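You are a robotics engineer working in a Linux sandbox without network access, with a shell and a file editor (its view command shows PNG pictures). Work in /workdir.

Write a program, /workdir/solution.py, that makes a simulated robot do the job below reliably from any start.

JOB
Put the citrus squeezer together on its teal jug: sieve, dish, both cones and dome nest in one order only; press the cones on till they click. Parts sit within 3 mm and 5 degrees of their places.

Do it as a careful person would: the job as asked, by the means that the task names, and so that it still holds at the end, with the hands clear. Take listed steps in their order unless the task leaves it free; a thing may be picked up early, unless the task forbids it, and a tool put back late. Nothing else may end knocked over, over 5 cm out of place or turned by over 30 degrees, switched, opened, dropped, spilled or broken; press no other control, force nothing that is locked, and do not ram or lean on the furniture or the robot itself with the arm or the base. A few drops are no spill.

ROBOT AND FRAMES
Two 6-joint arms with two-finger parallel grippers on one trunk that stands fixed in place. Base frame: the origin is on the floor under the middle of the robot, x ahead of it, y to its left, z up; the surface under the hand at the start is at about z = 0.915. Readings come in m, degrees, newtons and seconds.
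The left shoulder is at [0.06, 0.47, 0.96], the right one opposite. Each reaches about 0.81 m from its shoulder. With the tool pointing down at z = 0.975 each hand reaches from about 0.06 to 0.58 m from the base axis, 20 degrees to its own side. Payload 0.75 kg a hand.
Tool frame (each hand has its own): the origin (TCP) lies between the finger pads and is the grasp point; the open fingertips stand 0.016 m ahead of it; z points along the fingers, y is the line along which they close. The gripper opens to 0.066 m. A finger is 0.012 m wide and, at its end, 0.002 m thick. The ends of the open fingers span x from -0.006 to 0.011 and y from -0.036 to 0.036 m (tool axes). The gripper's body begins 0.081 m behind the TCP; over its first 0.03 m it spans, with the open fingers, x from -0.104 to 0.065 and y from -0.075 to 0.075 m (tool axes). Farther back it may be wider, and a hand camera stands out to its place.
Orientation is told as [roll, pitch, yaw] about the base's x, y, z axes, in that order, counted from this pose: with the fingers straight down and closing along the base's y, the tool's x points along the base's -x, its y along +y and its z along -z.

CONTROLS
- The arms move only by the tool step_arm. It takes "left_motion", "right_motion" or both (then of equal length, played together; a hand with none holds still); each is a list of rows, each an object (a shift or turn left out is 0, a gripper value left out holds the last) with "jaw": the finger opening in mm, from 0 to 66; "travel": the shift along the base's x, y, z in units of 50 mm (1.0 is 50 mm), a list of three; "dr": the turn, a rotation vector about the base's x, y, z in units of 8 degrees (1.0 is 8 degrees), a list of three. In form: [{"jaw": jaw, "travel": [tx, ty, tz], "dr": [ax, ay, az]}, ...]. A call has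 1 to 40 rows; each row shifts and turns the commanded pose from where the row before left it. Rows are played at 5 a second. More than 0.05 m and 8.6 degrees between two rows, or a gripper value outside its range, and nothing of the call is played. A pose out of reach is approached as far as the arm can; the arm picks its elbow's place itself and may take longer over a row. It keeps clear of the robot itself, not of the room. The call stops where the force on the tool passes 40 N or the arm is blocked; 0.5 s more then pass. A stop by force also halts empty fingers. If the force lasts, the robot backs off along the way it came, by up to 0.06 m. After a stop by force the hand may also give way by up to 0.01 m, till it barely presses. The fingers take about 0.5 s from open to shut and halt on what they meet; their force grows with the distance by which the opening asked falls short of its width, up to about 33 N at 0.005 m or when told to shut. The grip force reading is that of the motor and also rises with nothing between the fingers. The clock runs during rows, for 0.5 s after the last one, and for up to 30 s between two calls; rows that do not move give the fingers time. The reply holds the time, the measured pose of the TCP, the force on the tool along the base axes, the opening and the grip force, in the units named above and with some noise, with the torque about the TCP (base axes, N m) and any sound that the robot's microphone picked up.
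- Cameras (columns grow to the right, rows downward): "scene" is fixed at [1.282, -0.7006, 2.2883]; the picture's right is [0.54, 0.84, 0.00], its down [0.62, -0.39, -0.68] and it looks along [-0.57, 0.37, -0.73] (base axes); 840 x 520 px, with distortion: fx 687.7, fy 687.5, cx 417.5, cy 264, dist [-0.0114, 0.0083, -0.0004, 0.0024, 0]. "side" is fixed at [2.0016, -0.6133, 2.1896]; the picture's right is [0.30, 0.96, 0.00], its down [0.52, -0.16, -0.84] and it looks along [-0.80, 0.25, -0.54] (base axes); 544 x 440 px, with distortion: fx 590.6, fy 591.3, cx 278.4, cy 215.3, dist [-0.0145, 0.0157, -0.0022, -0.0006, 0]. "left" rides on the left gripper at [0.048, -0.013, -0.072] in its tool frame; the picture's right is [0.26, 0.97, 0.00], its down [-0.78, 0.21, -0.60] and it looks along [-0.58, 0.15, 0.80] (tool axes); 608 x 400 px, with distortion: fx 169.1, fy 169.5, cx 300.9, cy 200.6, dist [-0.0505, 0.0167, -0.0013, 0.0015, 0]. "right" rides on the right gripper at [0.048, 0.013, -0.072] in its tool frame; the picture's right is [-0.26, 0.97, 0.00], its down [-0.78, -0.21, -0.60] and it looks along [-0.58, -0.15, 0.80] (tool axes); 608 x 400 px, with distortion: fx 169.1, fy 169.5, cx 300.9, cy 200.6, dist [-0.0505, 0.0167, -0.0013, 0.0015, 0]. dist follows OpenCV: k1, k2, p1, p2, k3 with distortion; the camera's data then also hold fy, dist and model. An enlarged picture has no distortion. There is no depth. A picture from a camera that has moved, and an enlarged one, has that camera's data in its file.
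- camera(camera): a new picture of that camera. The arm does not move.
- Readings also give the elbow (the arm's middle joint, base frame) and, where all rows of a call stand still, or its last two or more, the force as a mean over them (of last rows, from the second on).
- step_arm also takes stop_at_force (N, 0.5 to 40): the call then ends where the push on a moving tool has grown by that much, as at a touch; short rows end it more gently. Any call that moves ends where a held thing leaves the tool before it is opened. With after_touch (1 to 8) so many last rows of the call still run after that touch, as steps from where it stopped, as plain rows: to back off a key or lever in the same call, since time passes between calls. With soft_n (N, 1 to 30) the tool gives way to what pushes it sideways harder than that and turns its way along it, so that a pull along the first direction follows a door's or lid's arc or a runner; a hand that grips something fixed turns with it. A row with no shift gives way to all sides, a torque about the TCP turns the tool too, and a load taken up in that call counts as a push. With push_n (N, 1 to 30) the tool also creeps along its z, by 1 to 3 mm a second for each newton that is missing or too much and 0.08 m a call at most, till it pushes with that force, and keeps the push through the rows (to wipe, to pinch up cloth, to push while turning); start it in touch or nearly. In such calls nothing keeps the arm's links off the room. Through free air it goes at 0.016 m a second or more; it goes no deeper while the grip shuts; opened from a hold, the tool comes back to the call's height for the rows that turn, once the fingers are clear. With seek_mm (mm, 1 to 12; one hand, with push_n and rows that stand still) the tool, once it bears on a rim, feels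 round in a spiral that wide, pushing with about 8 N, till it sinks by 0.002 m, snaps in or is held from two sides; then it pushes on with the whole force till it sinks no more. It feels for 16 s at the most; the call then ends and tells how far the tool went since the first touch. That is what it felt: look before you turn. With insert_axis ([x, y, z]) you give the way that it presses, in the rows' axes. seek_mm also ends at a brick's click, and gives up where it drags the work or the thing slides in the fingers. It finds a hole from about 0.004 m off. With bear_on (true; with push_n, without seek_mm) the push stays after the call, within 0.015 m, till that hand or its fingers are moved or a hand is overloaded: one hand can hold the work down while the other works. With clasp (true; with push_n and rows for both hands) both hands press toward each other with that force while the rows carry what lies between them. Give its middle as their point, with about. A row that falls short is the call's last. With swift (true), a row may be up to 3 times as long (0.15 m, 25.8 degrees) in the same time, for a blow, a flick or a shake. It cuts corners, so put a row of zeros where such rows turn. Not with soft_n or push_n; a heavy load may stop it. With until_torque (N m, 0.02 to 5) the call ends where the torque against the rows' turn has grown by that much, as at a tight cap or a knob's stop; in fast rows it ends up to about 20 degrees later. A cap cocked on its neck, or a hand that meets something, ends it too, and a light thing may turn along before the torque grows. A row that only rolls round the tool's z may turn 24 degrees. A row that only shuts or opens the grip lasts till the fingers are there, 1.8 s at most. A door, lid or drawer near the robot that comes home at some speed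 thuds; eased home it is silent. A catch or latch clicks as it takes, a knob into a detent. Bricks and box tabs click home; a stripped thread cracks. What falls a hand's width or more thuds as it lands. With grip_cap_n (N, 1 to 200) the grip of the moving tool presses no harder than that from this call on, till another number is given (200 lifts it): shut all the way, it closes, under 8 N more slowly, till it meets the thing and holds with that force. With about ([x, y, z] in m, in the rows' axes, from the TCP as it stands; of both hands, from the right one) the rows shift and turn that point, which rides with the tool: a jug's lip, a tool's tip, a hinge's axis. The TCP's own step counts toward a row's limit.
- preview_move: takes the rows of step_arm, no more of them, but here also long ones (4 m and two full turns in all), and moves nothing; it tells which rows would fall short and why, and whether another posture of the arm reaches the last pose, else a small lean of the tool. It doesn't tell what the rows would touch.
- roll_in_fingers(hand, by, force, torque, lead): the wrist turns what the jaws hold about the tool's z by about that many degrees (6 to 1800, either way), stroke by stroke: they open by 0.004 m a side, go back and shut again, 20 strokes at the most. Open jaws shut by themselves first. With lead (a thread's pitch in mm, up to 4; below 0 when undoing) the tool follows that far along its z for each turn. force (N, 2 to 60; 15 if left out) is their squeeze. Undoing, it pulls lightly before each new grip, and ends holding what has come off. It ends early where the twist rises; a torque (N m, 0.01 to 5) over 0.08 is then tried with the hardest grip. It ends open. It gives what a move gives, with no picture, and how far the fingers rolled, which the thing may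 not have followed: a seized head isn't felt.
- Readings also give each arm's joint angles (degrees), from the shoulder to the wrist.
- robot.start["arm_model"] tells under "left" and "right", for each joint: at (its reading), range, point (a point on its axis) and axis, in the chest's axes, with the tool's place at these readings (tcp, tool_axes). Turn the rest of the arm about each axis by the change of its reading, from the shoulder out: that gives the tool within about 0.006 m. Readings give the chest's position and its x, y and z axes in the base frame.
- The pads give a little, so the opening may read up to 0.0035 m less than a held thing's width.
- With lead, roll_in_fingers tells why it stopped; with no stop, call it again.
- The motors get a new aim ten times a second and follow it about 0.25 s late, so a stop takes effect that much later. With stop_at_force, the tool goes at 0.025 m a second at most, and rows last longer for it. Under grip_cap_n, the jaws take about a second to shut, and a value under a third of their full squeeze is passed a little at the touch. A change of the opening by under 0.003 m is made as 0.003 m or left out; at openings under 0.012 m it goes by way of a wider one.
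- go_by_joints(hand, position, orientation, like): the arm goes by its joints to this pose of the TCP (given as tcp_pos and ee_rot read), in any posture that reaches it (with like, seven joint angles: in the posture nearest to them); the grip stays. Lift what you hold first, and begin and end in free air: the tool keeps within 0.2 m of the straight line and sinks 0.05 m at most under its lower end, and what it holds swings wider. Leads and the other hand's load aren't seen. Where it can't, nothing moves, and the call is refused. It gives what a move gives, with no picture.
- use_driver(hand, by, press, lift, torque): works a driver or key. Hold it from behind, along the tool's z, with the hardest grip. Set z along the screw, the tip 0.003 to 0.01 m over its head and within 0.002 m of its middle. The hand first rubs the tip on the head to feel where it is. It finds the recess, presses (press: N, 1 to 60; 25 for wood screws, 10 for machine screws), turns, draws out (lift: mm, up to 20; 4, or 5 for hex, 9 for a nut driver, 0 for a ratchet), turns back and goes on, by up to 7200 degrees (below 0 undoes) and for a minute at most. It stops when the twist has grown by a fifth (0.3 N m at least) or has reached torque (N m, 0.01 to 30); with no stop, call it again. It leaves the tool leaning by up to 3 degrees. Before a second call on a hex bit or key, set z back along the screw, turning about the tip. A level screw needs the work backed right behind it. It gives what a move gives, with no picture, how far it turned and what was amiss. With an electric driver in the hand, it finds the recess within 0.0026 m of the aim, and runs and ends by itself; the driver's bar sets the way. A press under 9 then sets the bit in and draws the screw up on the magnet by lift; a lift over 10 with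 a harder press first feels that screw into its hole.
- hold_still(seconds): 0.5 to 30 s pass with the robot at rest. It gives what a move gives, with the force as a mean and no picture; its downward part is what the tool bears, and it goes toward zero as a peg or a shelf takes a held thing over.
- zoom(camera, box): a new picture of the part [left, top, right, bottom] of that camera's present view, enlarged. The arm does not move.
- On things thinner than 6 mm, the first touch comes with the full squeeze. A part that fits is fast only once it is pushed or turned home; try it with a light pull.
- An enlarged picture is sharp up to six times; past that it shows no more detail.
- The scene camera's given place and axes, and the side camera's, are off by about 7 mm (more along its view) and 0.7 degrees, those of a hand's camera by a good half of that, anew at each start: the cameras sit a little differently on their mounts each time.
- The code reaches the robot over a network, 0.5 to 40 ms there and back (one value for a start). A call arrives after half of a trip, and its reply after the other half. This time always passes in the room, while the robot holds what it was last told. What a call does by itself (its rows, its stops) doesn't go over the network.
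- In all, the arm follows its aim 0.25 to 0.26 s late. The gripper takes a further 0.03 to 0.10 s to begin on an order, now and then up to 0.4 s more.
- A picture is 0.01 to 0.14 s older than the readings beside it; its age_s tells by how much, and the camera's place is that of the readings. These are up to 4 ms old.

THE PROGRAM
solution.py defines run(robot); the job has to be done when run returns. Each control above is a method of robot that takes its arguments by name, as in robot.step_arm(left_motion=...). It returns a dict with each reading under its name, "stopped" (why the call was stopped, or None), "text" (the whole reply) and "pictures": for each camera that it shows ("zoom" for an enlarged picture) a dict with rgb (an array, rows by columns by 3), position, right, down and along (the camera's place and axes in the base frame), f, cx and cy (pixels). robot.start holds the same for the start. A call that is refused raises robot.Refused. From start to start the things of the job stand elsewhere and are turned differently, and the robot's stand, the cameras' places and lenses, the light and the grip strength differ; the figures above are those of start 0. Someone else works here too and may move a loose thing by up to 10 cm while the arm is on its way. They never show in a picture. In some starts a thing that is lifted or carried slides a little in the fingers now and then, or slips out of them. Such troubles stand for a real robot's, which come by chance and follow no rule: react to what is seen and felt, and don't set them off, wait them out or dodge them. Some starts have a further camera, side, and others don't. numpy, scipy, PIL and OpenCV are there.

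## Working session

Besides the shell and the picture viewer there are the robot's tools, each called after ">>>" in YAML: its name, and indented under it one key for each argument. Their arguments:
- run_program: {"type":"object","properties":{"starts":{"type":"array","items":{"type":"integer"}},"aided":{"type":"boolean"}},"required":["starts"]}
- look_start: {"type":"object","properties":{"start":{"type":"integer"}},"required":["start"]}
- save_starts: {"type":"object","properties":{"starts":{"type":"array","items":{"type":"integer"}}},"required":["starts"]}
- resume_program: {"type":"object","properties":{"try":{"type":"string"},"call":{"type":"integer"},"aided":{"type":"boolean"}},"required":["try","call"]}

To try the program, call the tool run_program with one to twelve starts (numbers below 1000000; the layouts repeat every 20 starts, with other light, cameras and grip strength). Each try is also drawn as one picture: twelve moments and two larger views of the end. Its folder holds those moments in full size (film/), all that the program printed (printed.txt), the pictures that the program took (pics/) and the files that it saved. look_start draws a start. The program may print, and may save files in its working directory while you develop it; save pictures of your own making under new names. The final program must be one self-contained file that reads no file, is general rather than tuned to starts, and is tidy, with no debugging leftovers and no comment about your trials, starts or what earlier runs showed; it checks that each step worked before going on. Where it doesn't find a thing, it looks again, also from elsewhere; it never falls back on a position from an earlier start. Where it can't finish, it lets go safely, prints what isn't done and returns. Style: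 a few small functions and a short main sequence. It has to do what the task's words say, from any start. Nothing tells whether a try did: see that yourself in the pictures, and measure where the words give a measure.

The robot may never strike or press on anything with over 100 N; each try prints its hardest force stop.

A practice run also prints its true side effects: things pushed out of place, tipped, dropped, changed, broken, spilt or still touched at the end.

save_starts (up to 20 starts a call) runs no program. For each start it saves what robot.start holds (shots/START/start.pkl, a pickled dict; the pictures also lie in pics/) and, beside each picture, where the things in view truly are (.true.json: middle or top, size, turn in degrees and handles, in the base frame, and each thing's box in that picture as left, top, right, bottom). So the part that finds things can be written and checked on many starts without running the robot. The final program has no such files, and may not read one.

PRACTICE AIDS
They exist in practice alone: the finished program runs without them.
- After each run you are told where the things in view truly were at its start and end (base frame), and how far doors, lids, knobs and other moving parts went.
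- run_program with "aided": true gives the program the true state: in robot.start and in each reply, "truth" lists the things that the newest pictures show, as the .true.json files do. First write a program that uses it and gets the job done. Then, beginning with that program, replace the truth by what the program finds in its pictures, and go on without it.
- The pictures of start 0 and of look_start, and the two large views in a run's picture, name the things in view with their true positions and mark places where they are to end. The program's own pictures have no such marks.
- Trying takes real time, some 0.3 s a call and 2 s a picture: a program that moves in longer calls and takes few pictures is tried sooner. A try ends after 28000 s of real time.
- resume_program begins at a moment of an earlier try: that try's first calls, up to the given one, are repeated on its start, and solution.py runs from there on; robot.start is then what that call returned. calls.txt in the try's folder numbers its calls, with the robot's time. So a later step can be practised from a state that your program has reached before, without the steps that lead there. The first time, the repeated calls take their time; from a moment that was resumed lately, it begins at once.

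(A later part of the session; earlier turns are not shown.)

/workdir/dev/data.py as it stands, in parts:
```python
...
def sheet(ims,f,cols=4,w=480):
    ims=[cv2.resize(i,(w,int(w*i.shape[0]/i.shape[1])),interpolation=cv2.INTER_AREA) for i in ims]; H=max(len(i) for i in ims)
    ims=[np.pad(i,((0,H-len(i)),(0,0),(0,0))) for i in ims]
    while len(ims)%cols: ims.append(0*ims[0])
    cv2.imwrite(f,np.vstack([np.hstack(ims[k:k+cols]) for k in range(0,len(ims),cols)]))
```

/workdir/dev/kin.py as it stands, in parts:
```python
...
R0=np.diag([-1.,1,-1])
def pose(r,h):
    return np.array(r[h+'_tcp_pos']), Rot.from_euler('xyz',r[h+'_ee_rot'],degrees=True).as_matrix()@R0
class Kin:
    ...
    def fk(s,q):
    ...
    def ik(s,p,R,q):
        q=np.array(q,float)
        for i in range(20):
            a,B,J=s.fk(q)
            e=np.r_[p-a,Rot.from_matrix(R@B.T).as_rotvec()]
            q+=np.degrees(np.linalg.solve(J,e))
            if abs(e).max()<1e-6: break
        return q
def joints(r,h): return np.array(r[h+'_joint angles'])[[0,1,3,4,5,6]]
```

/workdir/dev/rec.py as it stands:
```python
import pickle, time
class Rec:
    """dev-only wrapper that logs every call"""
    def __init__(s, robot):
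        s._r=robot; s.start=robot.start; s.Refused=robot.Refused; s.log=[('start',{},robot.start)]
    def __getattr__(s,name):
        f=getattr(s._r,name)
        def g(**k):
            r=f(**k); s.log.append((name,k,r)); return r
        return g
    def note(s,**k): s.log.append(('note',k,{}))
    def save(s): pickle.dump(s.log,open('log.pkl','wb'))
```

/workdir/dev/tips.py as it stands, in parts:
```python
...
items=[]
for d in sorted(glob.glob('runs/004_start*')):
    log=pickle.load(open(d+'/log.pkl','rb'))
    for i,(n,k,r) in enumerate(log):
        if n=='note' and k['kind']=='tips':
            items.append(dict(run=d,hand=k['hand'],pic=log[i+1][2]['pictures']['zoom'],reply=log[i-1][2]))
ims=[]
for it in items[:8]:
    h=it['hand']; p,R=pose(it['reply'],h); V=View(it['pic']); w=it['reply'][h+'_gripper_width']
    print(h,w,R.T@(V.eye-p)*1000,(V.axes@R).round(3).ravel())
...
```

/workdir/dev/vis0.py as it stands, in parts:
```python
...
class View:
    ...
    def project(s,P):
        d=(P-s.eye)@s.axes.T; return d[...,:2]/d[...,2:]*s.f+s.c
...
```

View /workdir/dev/a.png

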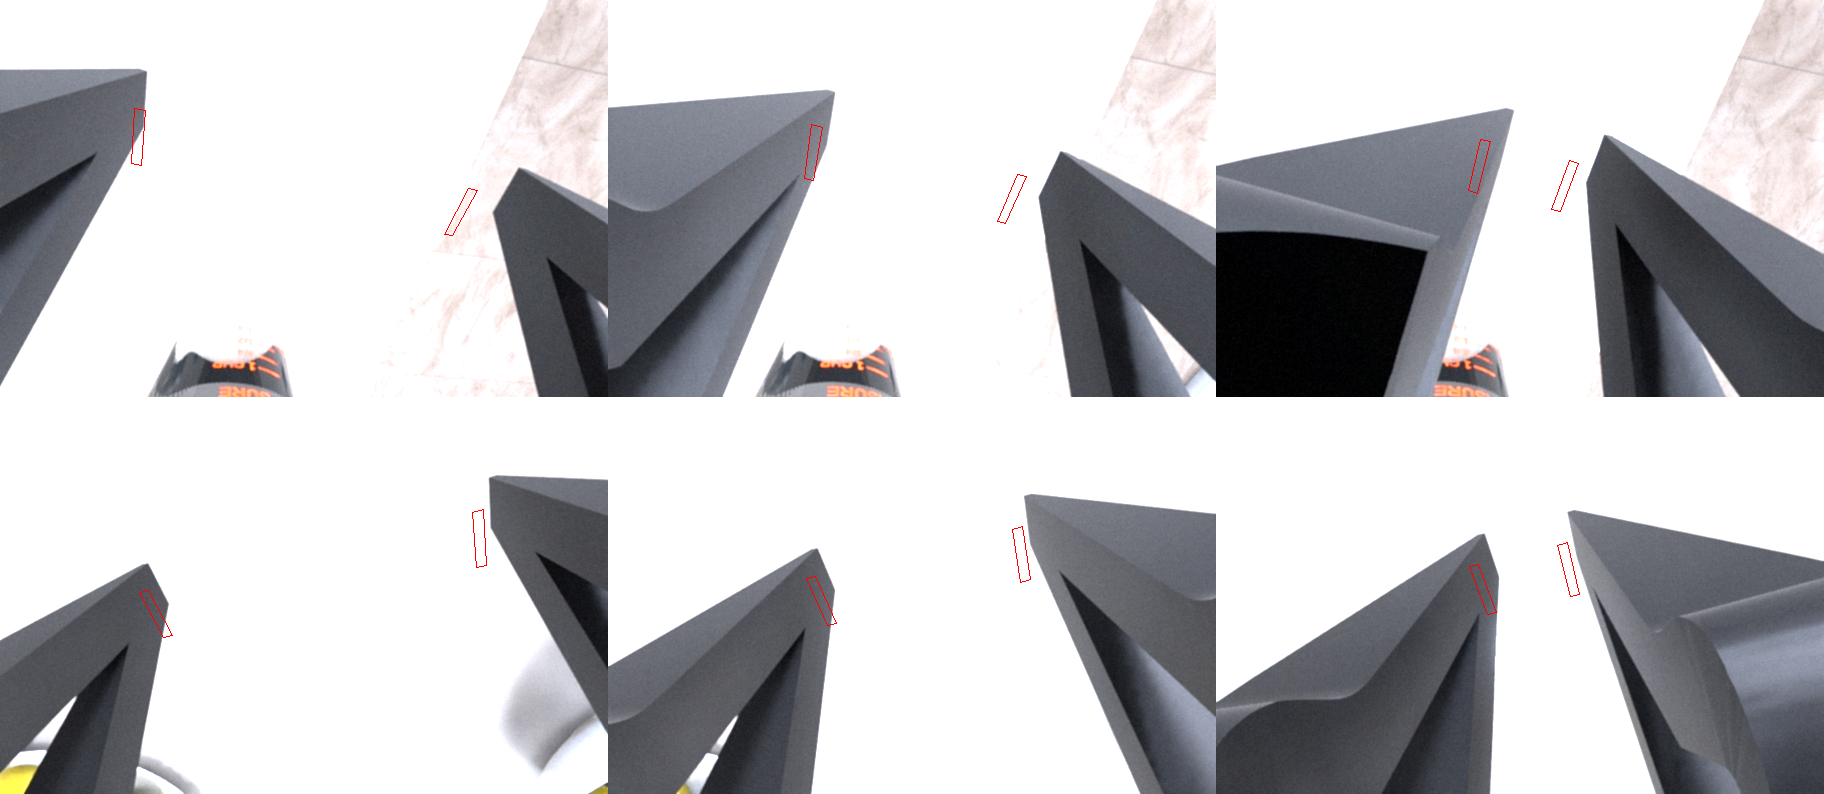

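```bash
cd /workdir; cat > dev/tips2.py <<'E'
import sys; sys.path.insert(0,'dev')
from vis0 import *; from data import *; from kin import pose
from scipy.optimize import least_squares
np.set_printoptions(precision=2,suppress=True,linewidth=200)
items=[]
for d in sorted(glob.glob('runs/004_start*')):
    log=pickle.load(open(d+'/log.pkl','rb'))
    for i,(n,k,r) in enumerate(log):
        if n=='note' and k['kind']=='tips' and k['jaw']>20:
            items.append(dict(run=d,hand=k['hand'],pic=log[i+1][2]['pictures']['zoom'],reply=log[i-1][2]))
cams=sorted({(i['run'],i['hand']) for i in items})
for it in items:
    h=it['hand']; p,R=pose(it['reply'],h); V=View(it['pic']); V.eye=R.T@(V.eye-p); V.axes=V.axes@R; it['V']=V
    it['w']=it['reply'][h+'_gripper_width']; it['cam']=cams.index((it['run'],h))
    g=cv2.GaussianBlur(V.rgb.max(2).astype(np.float32),(0,0),.8); g4=cv2.resize(g,None,fx=4,fy=4,interpolation=cv2.INTER_LINEAR)
    thr=(np.percentile(g,10)+np.percentile(g,60))/2
    cs=cv2.findContours((g4<thr).astype(np.uint8),cv2.RETR_EXTERNAL,cv2.CHAIN_APPROX_NONE)[0]
    cs=sorted(cs,key=cv2.contourArea)[-2:]; cs.sort(key=lambda c:c[:,0,0].mean()); it['c']=[]
    for c in cs:
        c=(c[::6,0]+.5)/4-.5; c=c[(c[:,0]>2)&(c[:,0]<605)&(c[:,1]<394)]
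        sg=1 if len(it['c'])==0 else -1
        tip=c[np.argmax(c[:,0]*sg-c[:,1])]; it['c'].append(c[np.linalg.norm(c-tip,axis=1)<150])
def lines(g,w,sg):
    wd,t,ax,ay,cx,y0=g; x1=.008; x0=x1-wd
    P=np.array([[x1+ax*.03,t+ay*.03,-.014],[x1,t,.016],[x1,0,.016],[x0,0,.016],[x0-cx*.03,0,-.014]])
    P[:,1]=sg*(P[:,1]+w/2+y0); return P
def res(x):
    out=[]
    for it in items:
        off=x[6+3*it['cam']:][:3]
        for sg,c in zip((-1,1),it['c']):
            U=it['V'].project(lines(x[:6],it['w'],sg)-off); D=[]
            for a,b in zip(U[:-1],U[1:]):
                t=np.clip((c-a)@(b-a)/((b-a)@(b-a)),0,1); e=c-a-t[:,None]*(b-a)
                D.append(np.linalg.norm(e,axis=1)*np.sign(e@np.array([b[1]-a[1],a[0]-b[0]])))
            D=np.array(D); out.append(D[abs(D).argmin(0),np.arange(len(c))])
    return np.concatenate(out)
x=np.r_[.012,.002,.2,.2,.2,0,np.zeros(3*len(cams))]
for fs in(20,3,.7):
    r=least_squares(res,x,loss='soft_l1',f_scale=fs,x_scale='jac',max_nfev=40); x=r.x
print(x[:6]*1000,np.median(abs(r.fun))); print(x[6:].reshape(-1,3)*1000,x[6:].reshape(-1,3).mean(0)*1000); print(cams)
ims=[]
for it in items[:6]:
    im=it['V'].rgb[...,::-1].copy()
    for sg in(1,-1): cv2.polylines(im,[(it['V'].project(lines(x[:6],it['w'],sg)-x[6+3*it['cam']:][:3])*16).astype(np.int32)],False,(0,0,255),1,cv2.LINE_AA,4)
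    ims.append(im)
sheet(ims,'dev/a.png',3,608)
E
python3 dev/tips2.py
```

```text
[ 10.43  -0.79 155.57 594.99 206.72   0.16] 0.9933963893334138
[[ -9.47  -1.71   8.43]
 [ -4.65  -3.     0.03]
 [  0.78   3.51   0.59]
 [  1.66  -0.05  -1.46]
 [ -4.88  -0.45  -2.04]
 [ -5.91  -6.18  -2.32]
 [  4.32   5.12  -5.8 ]
 [  9.23  -2.24 -16.81]] [-1.12 -0.62 -2.42]
[('runs/004_start10', 'left'), ('runs/004_start10', 'right'), ('runs/004_start12', 'left'), ('runs/004_start12', 'right'), ('runs/004_start5', 'left'), ('runs/004_start5', 'right'), ('runs/004_start8', 'left'), ('runs/004_start8', 'right')]
```

View /workdir/dev/a.png

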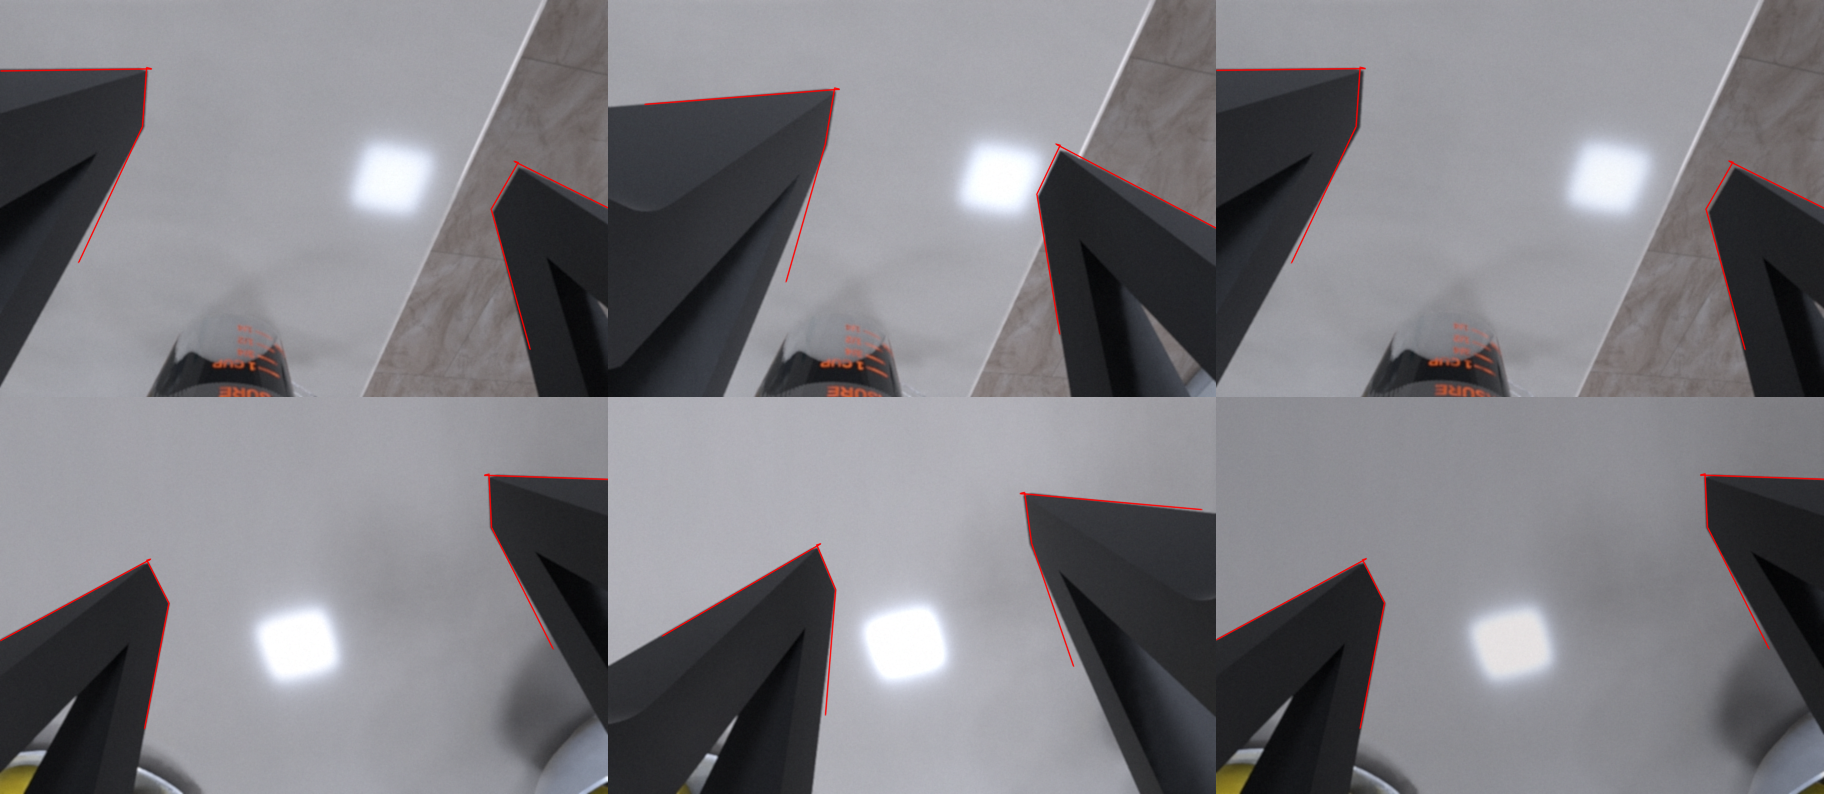

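```bash
cd /workdir; python3 - <<'E'
s=open('dev/tips2.py').read()
s=s.replace("wd,t,ax,ay,cx,y0=g;","wd,t,ax,ay,cx,y0,cy=g;").replace("[x0-cx*.03,0,-.014]","[x0-cx*.03,cy*.03,-.014]").replace("x[6+3","x[7+3").replace("x[:6]","x[:7]").replace("x[6:]","x[7:]").replace(".2,.2,.2,0,",".2,.6,.2,0,0.05,")
s=s.replace("k['jaw']>20","(k['jaw']>20 or 1)").replace("thr=(np.percentile(g,10)+np.percentile(g,60))/2","thr=np.percentile(g,10)*.6+np.percentile(g,70)*.4")
s=s.replace("cams=sorted","items=[i for i in items if (i['run'][-2:],i['hand']) not in (('10','left'),('t8','left'),('t5','left'))]\ncams=sorted")
s=s.replace("for it in items[:6]","for it in items[:3]+items[4:7]+items[-4:-1]")
open('dev/tips2.py','w').write(s)
E
python3 dev/tips2.py
```

```text
[  9.99   1.4  173.18 517.47 375.3    0.01 105.53] 0.5527748642871378
[[-4.23 -2.91  0.54]
 [ 1.29  3.44  0.92]
 [ 2.21  0.   -1.12]
 [-5.47 -6.07 -1.67]
 [ 1.08  1.5   0.28]] [-1.02 -0.81 -0.21]
[('runs/004_start10', 'right'), ('runs/004_start12', 'left'), ('runs/004_start12', 'right'), ('runs/004_start5', 'right'), ('runs/004_start8', 'right')]
```

View /workdir/dev/a.png

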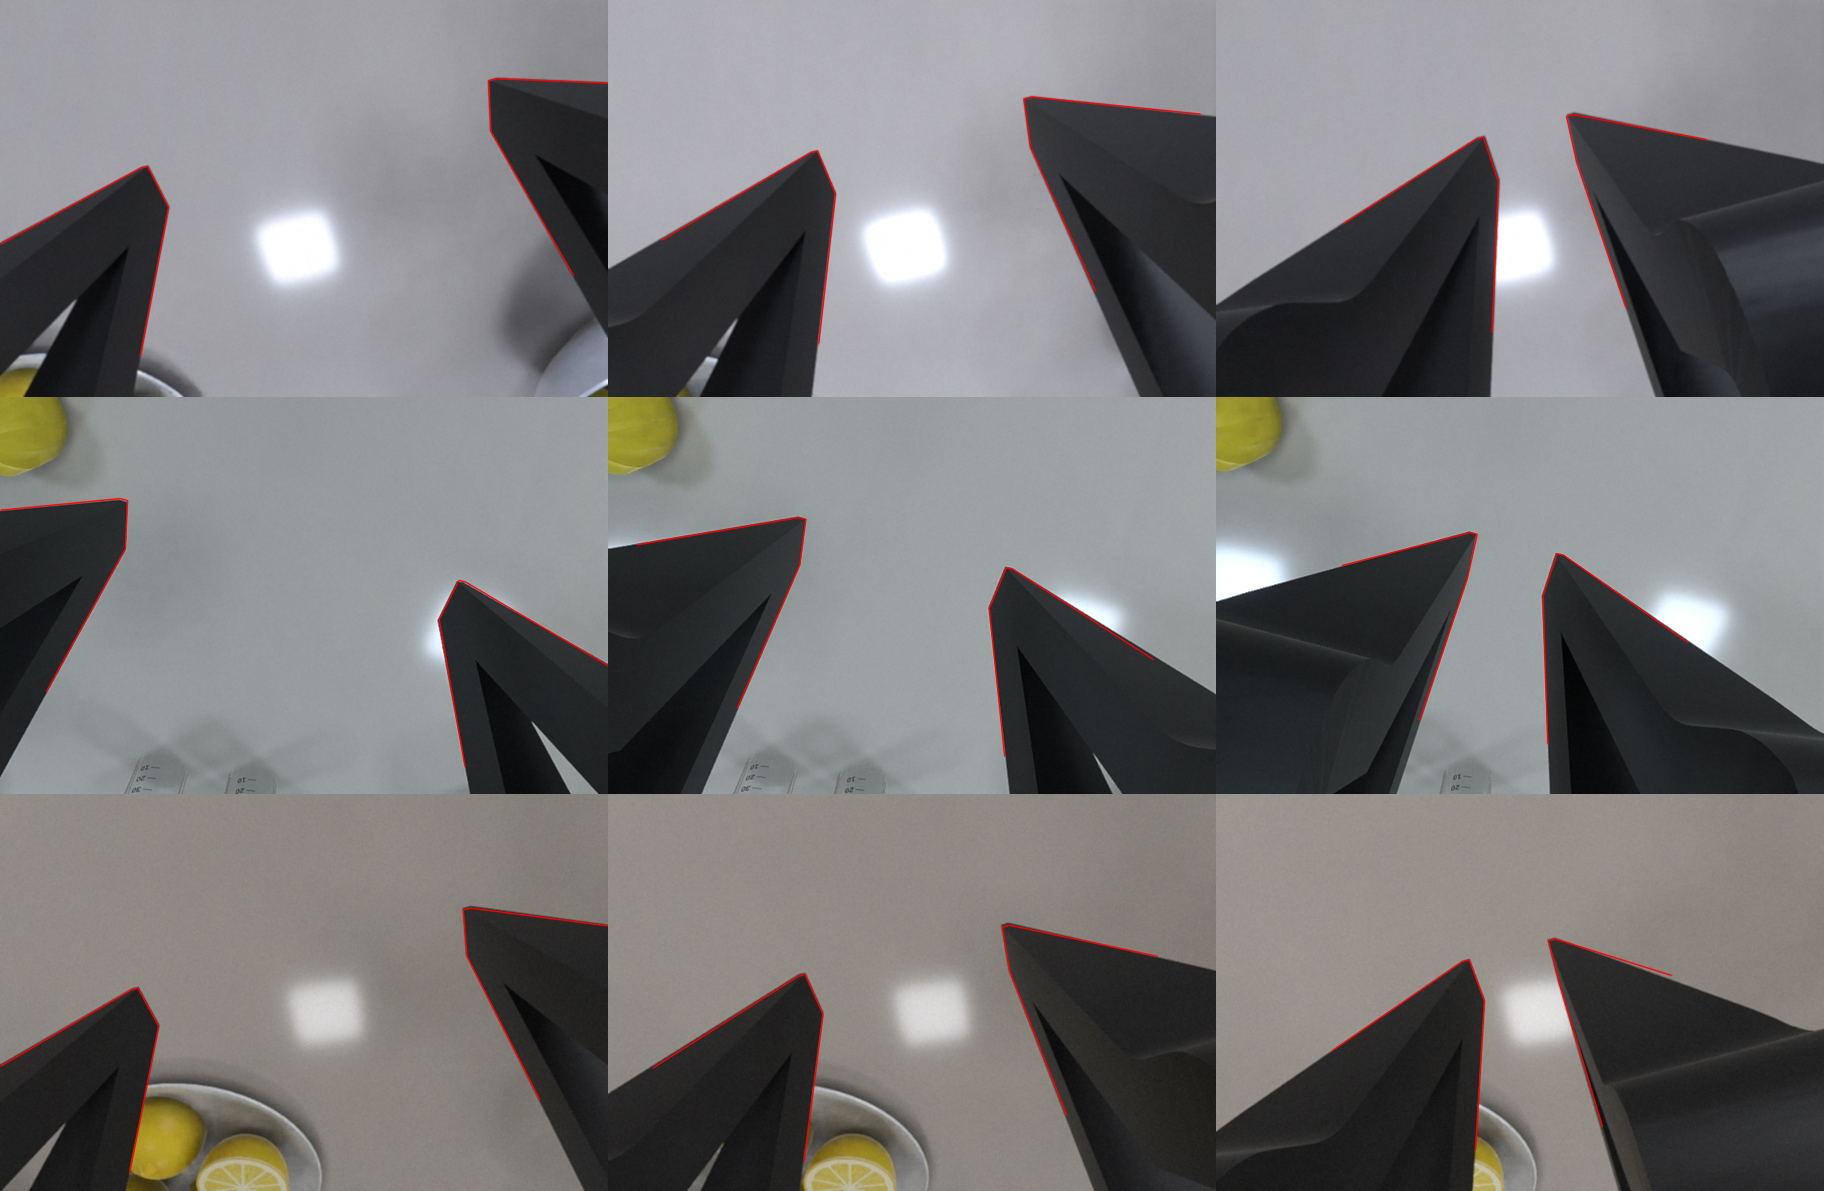

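```bash
cd /workdir; cat dev/rec.py dev/kin.py > solution.py; cat >> solution.py <<'E'
def ori(az,t):
    return Rot.from_euler('yz',[-t,az],degrees=True).as_matrix()@R0
def run(robot):
    robot=Rec(robot)
    s=robot.start
    c=[np.array(t['centre']) for t in s['truth'] if 'jug' in t['name']][0]
    cmd={h:list(pose(s,h)) for h in('left','right')}
    def go(h,p,R,jaw=None,step=0.04,wait=0):
        c=cmd[h]
        dp=np.array(p)-c[0]; dr=Rot.from_matrix(R@c[1].T).as_rotvec(degrees=True)
        n=int(max(1,np.ceil(np.linalg.norm(dp)/step),np.ceil(np.linalg.norm(dr)/7)))
        rows=[{'travel':list(dp/n/0.05),'dr':list(dr/n/8)} for _ in range(n)]+[{}]*wait
        if jaw is not None: rows[0]['jaw']=jaw
        r=robot.step_arm(**{h+'_motion':rows})
        c[0]=np.array(p,float); c[1]=R
        return r
    go('left',[0.3,0.45,1.15],ori(0,0))
    h='right'; az=np.degrees(np.arctan2(c[1]+0.47,c[0]-0.06))
    r=go(h,c+[0,0,0.11],ori(az,30),wait=2)
    robot.zoom(camera=h,box=[0,0,608,400])
    K=Kin(s,h); q=K.ik(*cmd[h],joints(r,h))
    step=np.array([.15,.3,-.3,.3,-.3,.3])
    for k,d in enumerate([1]*6+[-1]*14+[1]*14+[-1]*6):
        q=q+d*step; p,R,J=K.fk(q); r=go(h,p,R)
        robot.note(kind='q',q=q,jug=c)
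        robot.zoom(camera=h,box=[150,20,454,220])
    robot.save()
E
```

```text
(no output)
```

>>> run_program:
  starts: [2,11]
  aided: true

```text
start 2: the program ran to its end; ended at 34 s after 83 calls; force stops 0; side effects: none; picture: runs/005_start2/film.png
truly, at the start (base frame, m): teal squeezer jug middle [0.453, -0.054, 0.938], turned -167.0 degrees; white pulp sieve middle [0.489, -0.246, 0.925], turned -71.0 degrees; orange pip dish middle [0.506, 0.124, 0.929], turned 106.0 degrees; clear dome middle [0.385, -0.193, 0.946], turned 97.0 degrees; green lime cone middle [0.343, -0.09, 0.932], turned 151.0 degrees; yellow lemon cone middle [0.379, 0.111, 0.94], turned -67.0 degrees; lemon middle [0.671, -0.17, 0.98], turned -48.0 degrees; lemon middle [0.678, -0.227, 0.955], turned -73.0 degrees; lemon bowl middle [0.682, -0.226, 0.957], turned -77.0 degrees; lemon middle [0.695, -0.28, 0.978], turned -80.0 degrees
truly, at the end (base frame, m): teal squeezer jug middle [0.453, -0.054, 0.938], turned -167.0 degrees; white pulp sieve middle [0.489, -0.246, 0.925], turned -71.0 degrees; orange pip dish middle [0.506, 0.124, 0.929], turned 106.0 degrees; clear dome middle [0.385, -0.193, 0.946], turned 97.0 degrees; green lime cone middle [0.343, -0.09, 0.932], turned 151.0 degrees; yellow lemon cone middle [0.379, 0.111, 0.94], turned -67.0 degrees; juicer reamer middle [0.667, 0.023, 0.978], turned -100.0 degrees; juicer bowl middle [0.666, 0.023, 0.938], turned -100.0 degrees; lemon middle [0.671, -0.17, 0.98], turned -48.0 degrees; lemon middle [0.678, -0.227, 0.955], turned -73.0 degrees; lemon bowl middle [0.682, -0.226, 0.957], turned -77.0 degrees; lemon middle [0.695, -0.28, 0.978], turned -80.0 degrees; shot glass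 middle [0.665, 0.25, 0.953], turned -70.0 degrees; measuring cup middle [0.661, 0.528, 0.958], turned 68.0 degrees; shot glass middle [0.66, 0.321, 0.953], turned -70.0 degrees

start 11: the program ran to its end; ended at 35 s after 83 calls; force stops 0; side effects: none; picture: runs/005_start11/film.png
truly, at the start (base frame, m): teal squeezer jug middle [0.479, -0.183, 0.938], turned -37.0 degrees; white pulp sieve middle [0.463, -0.318, 0.925], turned 8.0 degrees; orange pip dish middle [0.496, 0.113, 0.929], turned -124.0 degrees; clear dome middle [0.359, -0.163, 0.946], turned 33.0 degrees; green lime cone middle [0.47, -0.054, 0.932], turned -4.0 degrees; yellow lemon cone middle [0.349, -0.277, 0.94], turned -85.0 degrees; lemon middle [0.671, -0.219, 0.98], turned -48.0 degrees; juicer reamer middle [0.667, -0.027, 0.978], turned -100.0 degrees; lemon middle [0.678, -0.277, 0.955], turned -73.0 degrees; shot glass middle [0.665, 0.2, 0.953], turned -70.0 degrees; lemon bowl middle [0.682, -0.276, 0.957], turned -77.0 degrees; juicer bowl middle [0.666, -0.027, 0.938], turned -100.0 degrees
truly, at the end (base frame, m): teal squeezer jug middle [0.479, -0.183, 0.938], turned -37.0 degrees; white pulp sieve middle [0.463, -0.318, 0.925], turned 8.0 degrees; orange pip dish middle [0.496, 0.113, 0.929], turned -124.0 degrees; clear dome middle [0.359, -0.163, 0.946], turned 33.0 degrees; green lime cone middle [0.47, -0.054, 0.932], turned -4.0 degrees; yellow lemon cone middle [0.349, -0.277, 0.94], turned -85.0 degrees; lemon middle [0.671, -0.219, 0.98], turned -48.0 degrees; lemon middle [0.678, -0.277, 0.955], turned -73.0 degrees; lemon bowl middle [0.682, -0.276, 0.957], turned -77.0 degrees; juicer reamer middle [0.667, -0.027, 0.978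], turned -100.0 degrees; juicer bowl middle [0.666, -0.027, 0.938], turned -100.0 degrees; lemon middle [0.695, -0.33, 0.978], turned -80.0 degrees; measuring cup middle [0.661, 0.478, 0.958], turned 68.0 degrees; shot glass middle [0.665, 0.2, 0.953], turned -70.0 degrees
```

```bash
cd /workdir; ls; ls dev runs; cat solution.py; cat dev/kin.py; cat dev/rec.py
```

```text
dev
pics
runs
shots
solution.py
start0
dev:
a.png
an1.py
b.png
b_dish.png
b_dome.png
b_jug.png
b_lemon.png
b_lime.png
b_sieve.png
bundle.py
data.py
kin.py
m0.png
m1.png
m2.png
m3.png
mont.py
rec.py
t1.py
tips.py
tips2.py
vis0.py

runs:
002_start12
002_start8
003_start8
004_start10
004_start12
004_start5
004_start8
005_start11
005_start2
import pickle, time
class Rec:
    """dev-only wrapper that logs every call"""
    def __init__(s, robot):
        s._r=robot; s.start=robot.start; s.Refused=robot.Refused; s.log=[('start',{},robot.start)]
    def __getattr__(s,name):
        f=getattr(s._r,name)
        def g(**k):
            r=f(**k); s.log.append((name,k,r)); return r
        return g
    def note(s,**k): s.log.append(('note',k,{}))
    def save(s): pickle.dump(s.log,open('log.pkl','wb'))
import numpy as np, pickle
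from scipy.spatial.transform import Rotation as Rot
R0=np.diag([-1.,1,-1])
def pose(r,h):
    return np.array(r[h+'_tcp_pos']), Rot.from_euler('xyz',r[h+'_ee_rot'],degrees=True).as_matrix()@R0
class Kin:
    def __init__(s,start,h):
        m=start['arm_model'][h]; k=[0,1,3,4,5,6]
        s.at=np.array(m['at'])[k]; s.pt=np.array(m['point'])[k]+start['chest position']; s.ax=np.array(m['axis'])[k]
        s.ax/=np.linalg.norm(s.ax,axis=1)[:,None]
        s.tcp=np.array(m['tcp'])+start['chest position']; s.R=np.array(m['tool_axes']).T
    def fk(s,q):
        R=np.eye(3); t=np.zeros(3); A=[];P=[]
        for j in range(6):
            A.append(R@s.ax[j]); P.append(R@s.pt[j]+t)
            Q=Rot.from_rotvec(s.ax[j]*np.radians(q[j]-s.at[j])).as_matrix()
            t=t+R@(s.pt[j]-Q@s.pt[j]); R=R@Q
        p=R@s.tcp+t; A=np.array(A); P=np.array(P)
        J=np.vstack([np.cross(A,p-P).T,A.T])
        return p,R@s.R,J
    def ik(s,p,R,q):
        q=np.array(q,float)
        for i in range(20):
            a,B,J=s.fk(q)
            e=np.r_[p-a,Rot.from_matrix(R@B.T).as_rotvec()]
            q+=np.degrees(np.linalg.solve(J,e))
            if abs(e).max()<1e-6: break
        return q
def joints(r,h): return np.array(r[h+'_joint angles'])[[0,1,3,4,5,6]]
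def ori(az,t):
    return Rot.from_euler('yz',[-t,az],degrees=True).as_matrix()@R0
def run(robot):
    robot=Rec(robot)
    s=robot.start
    c=[np.array(t['centre']) for t in s['truth'] if 'jug' in t['name']][0]
    cmd={h:list(pose(s,h)) for h in('left','right')}
    def go(h,p,R,jaw=None,step=0.04,wait=0):
        c=cmd[h]
        dp=np.array(p)-c[0]; dr=Rot.from_matrix(R@c[1].T).as_rotvec(degrees=True)
        n=int(max(1,np.ceil(np.linalg.norm(dp)/step),np.ceil(np.linalg.norm(dr)/7)))
        rows=[{'travel':list(dp/n/0.05),'dr':list(dr/n/8)} for _ in range(n)]+[{}]*wait
        if jaw is not None: rows[0]['jaw']=jaw
        r=robot.step_arm(**{h+'_motion':rows})
        c[0]=np.array(p,float); c[1]=R
        return r
    go('left',[0.3,0.45,1.15],ori(0,0))
    h='right'; az=np.degrees(np.arctan2(c[1]+0.47,c[0]-0.06))
    r=go(h,c+[0,0,0.11],ori(az,30),wait=2)
    robot.zoom(camera=h,box=[0,0,608,400])
    K=Kin(s,h); q=K.ik(*cmd[h],joints(r,h))
    step=np.array([.15,.3,-.3,.3,-.3,.3])
    for k,d in enumerate([1]*6+[-1]*14+[1]*14+[-1]*6):
        q=q+d*step; p,R,J=K.fk(q); r=go(h,p,R)
        robot.note(kind='q',q=q,jug=c)
        robot.zoom(camera=h,box=[150,20,454,220])
    robot.save()
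import numpy as np, pickle
from scipy.spatial.transform import Rotation as Rot
R0=np.diag([-1.,1,-1])
def pose(r,h):
    return np.array(r[h+'_tcp_pos']), Rot.from_euler('xyz',r[h+'_ee_rot'],degrees=True).as_matrix()@R0
class Kin:
    def __init__(s,start,h):
        m=start['arm_model'][h]; k=[0,1,3,4,5,6]
        s.at=np.array(m['at'])[k]; s.pt=np.array(m['point'])[k]+start['chest position']; s.ax=np.array(m['axis'])[k]
        s.ax/=np.linalg.norm(s.ax,axis=1)[:,None]
        s.tcp=np.array(m['tcp'])+start['chest position']; s.R=np.array(m['tool_axes']).T
    def fk(s,q):
        R=np.eye(3); t=np.zeros(3); A=[];P=[]
        for j in range(6):
            A.append(R@s.ax[j]); P.append(R@s.pt[j]+t)
            Q=Rot.from_rotvec(s.ax[j]*np.radians(q[j]-s.at[j])).as_matrix()
            t=t+R@(s.pt[j]-Q@s.pt[j]); R=R@Q
        p=R@s.tcp+t; A=np.array(A); P=np.array(P)
        J=np.vstack([np.cross(A,p-P).T,A.T])
        return p,R@s.R,J
    def ik(s,p,R,q):
        q=np.array(q,float)
        for i in range(20):
            a,B,J=s.fk(q)
            e=np.r_[p-a,Rot.from_matrix(R@B.T).as_rotvec()]
            q+=np.degrees(np.linalg.solve(J,e))
            if abs(e).max()<1e-6: break
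        return q
def joints(r,h): return np.array(r[h+'_joint angles'])[[0,1,3,4,5,6]]
import pickle, time
class Rec:
    """dev-only wrapper that logs every call"""
    def __init__(s, robot):
        s._r=robot; s.start=robot.start; s.Refused=robot.Refused; s.log=[('start',{},robot.start)]
    def __getattr__(s,name):
        f=getattr(s._r,name)
        def g(**k):
            r=f(**k); s.log.append((name,k,r)); return r
        return g
    def note(s,**k): s.log.append(('note',k,{}))
    def save(s): pickle.dump(s.log,open('log.pkl','wb'))
```

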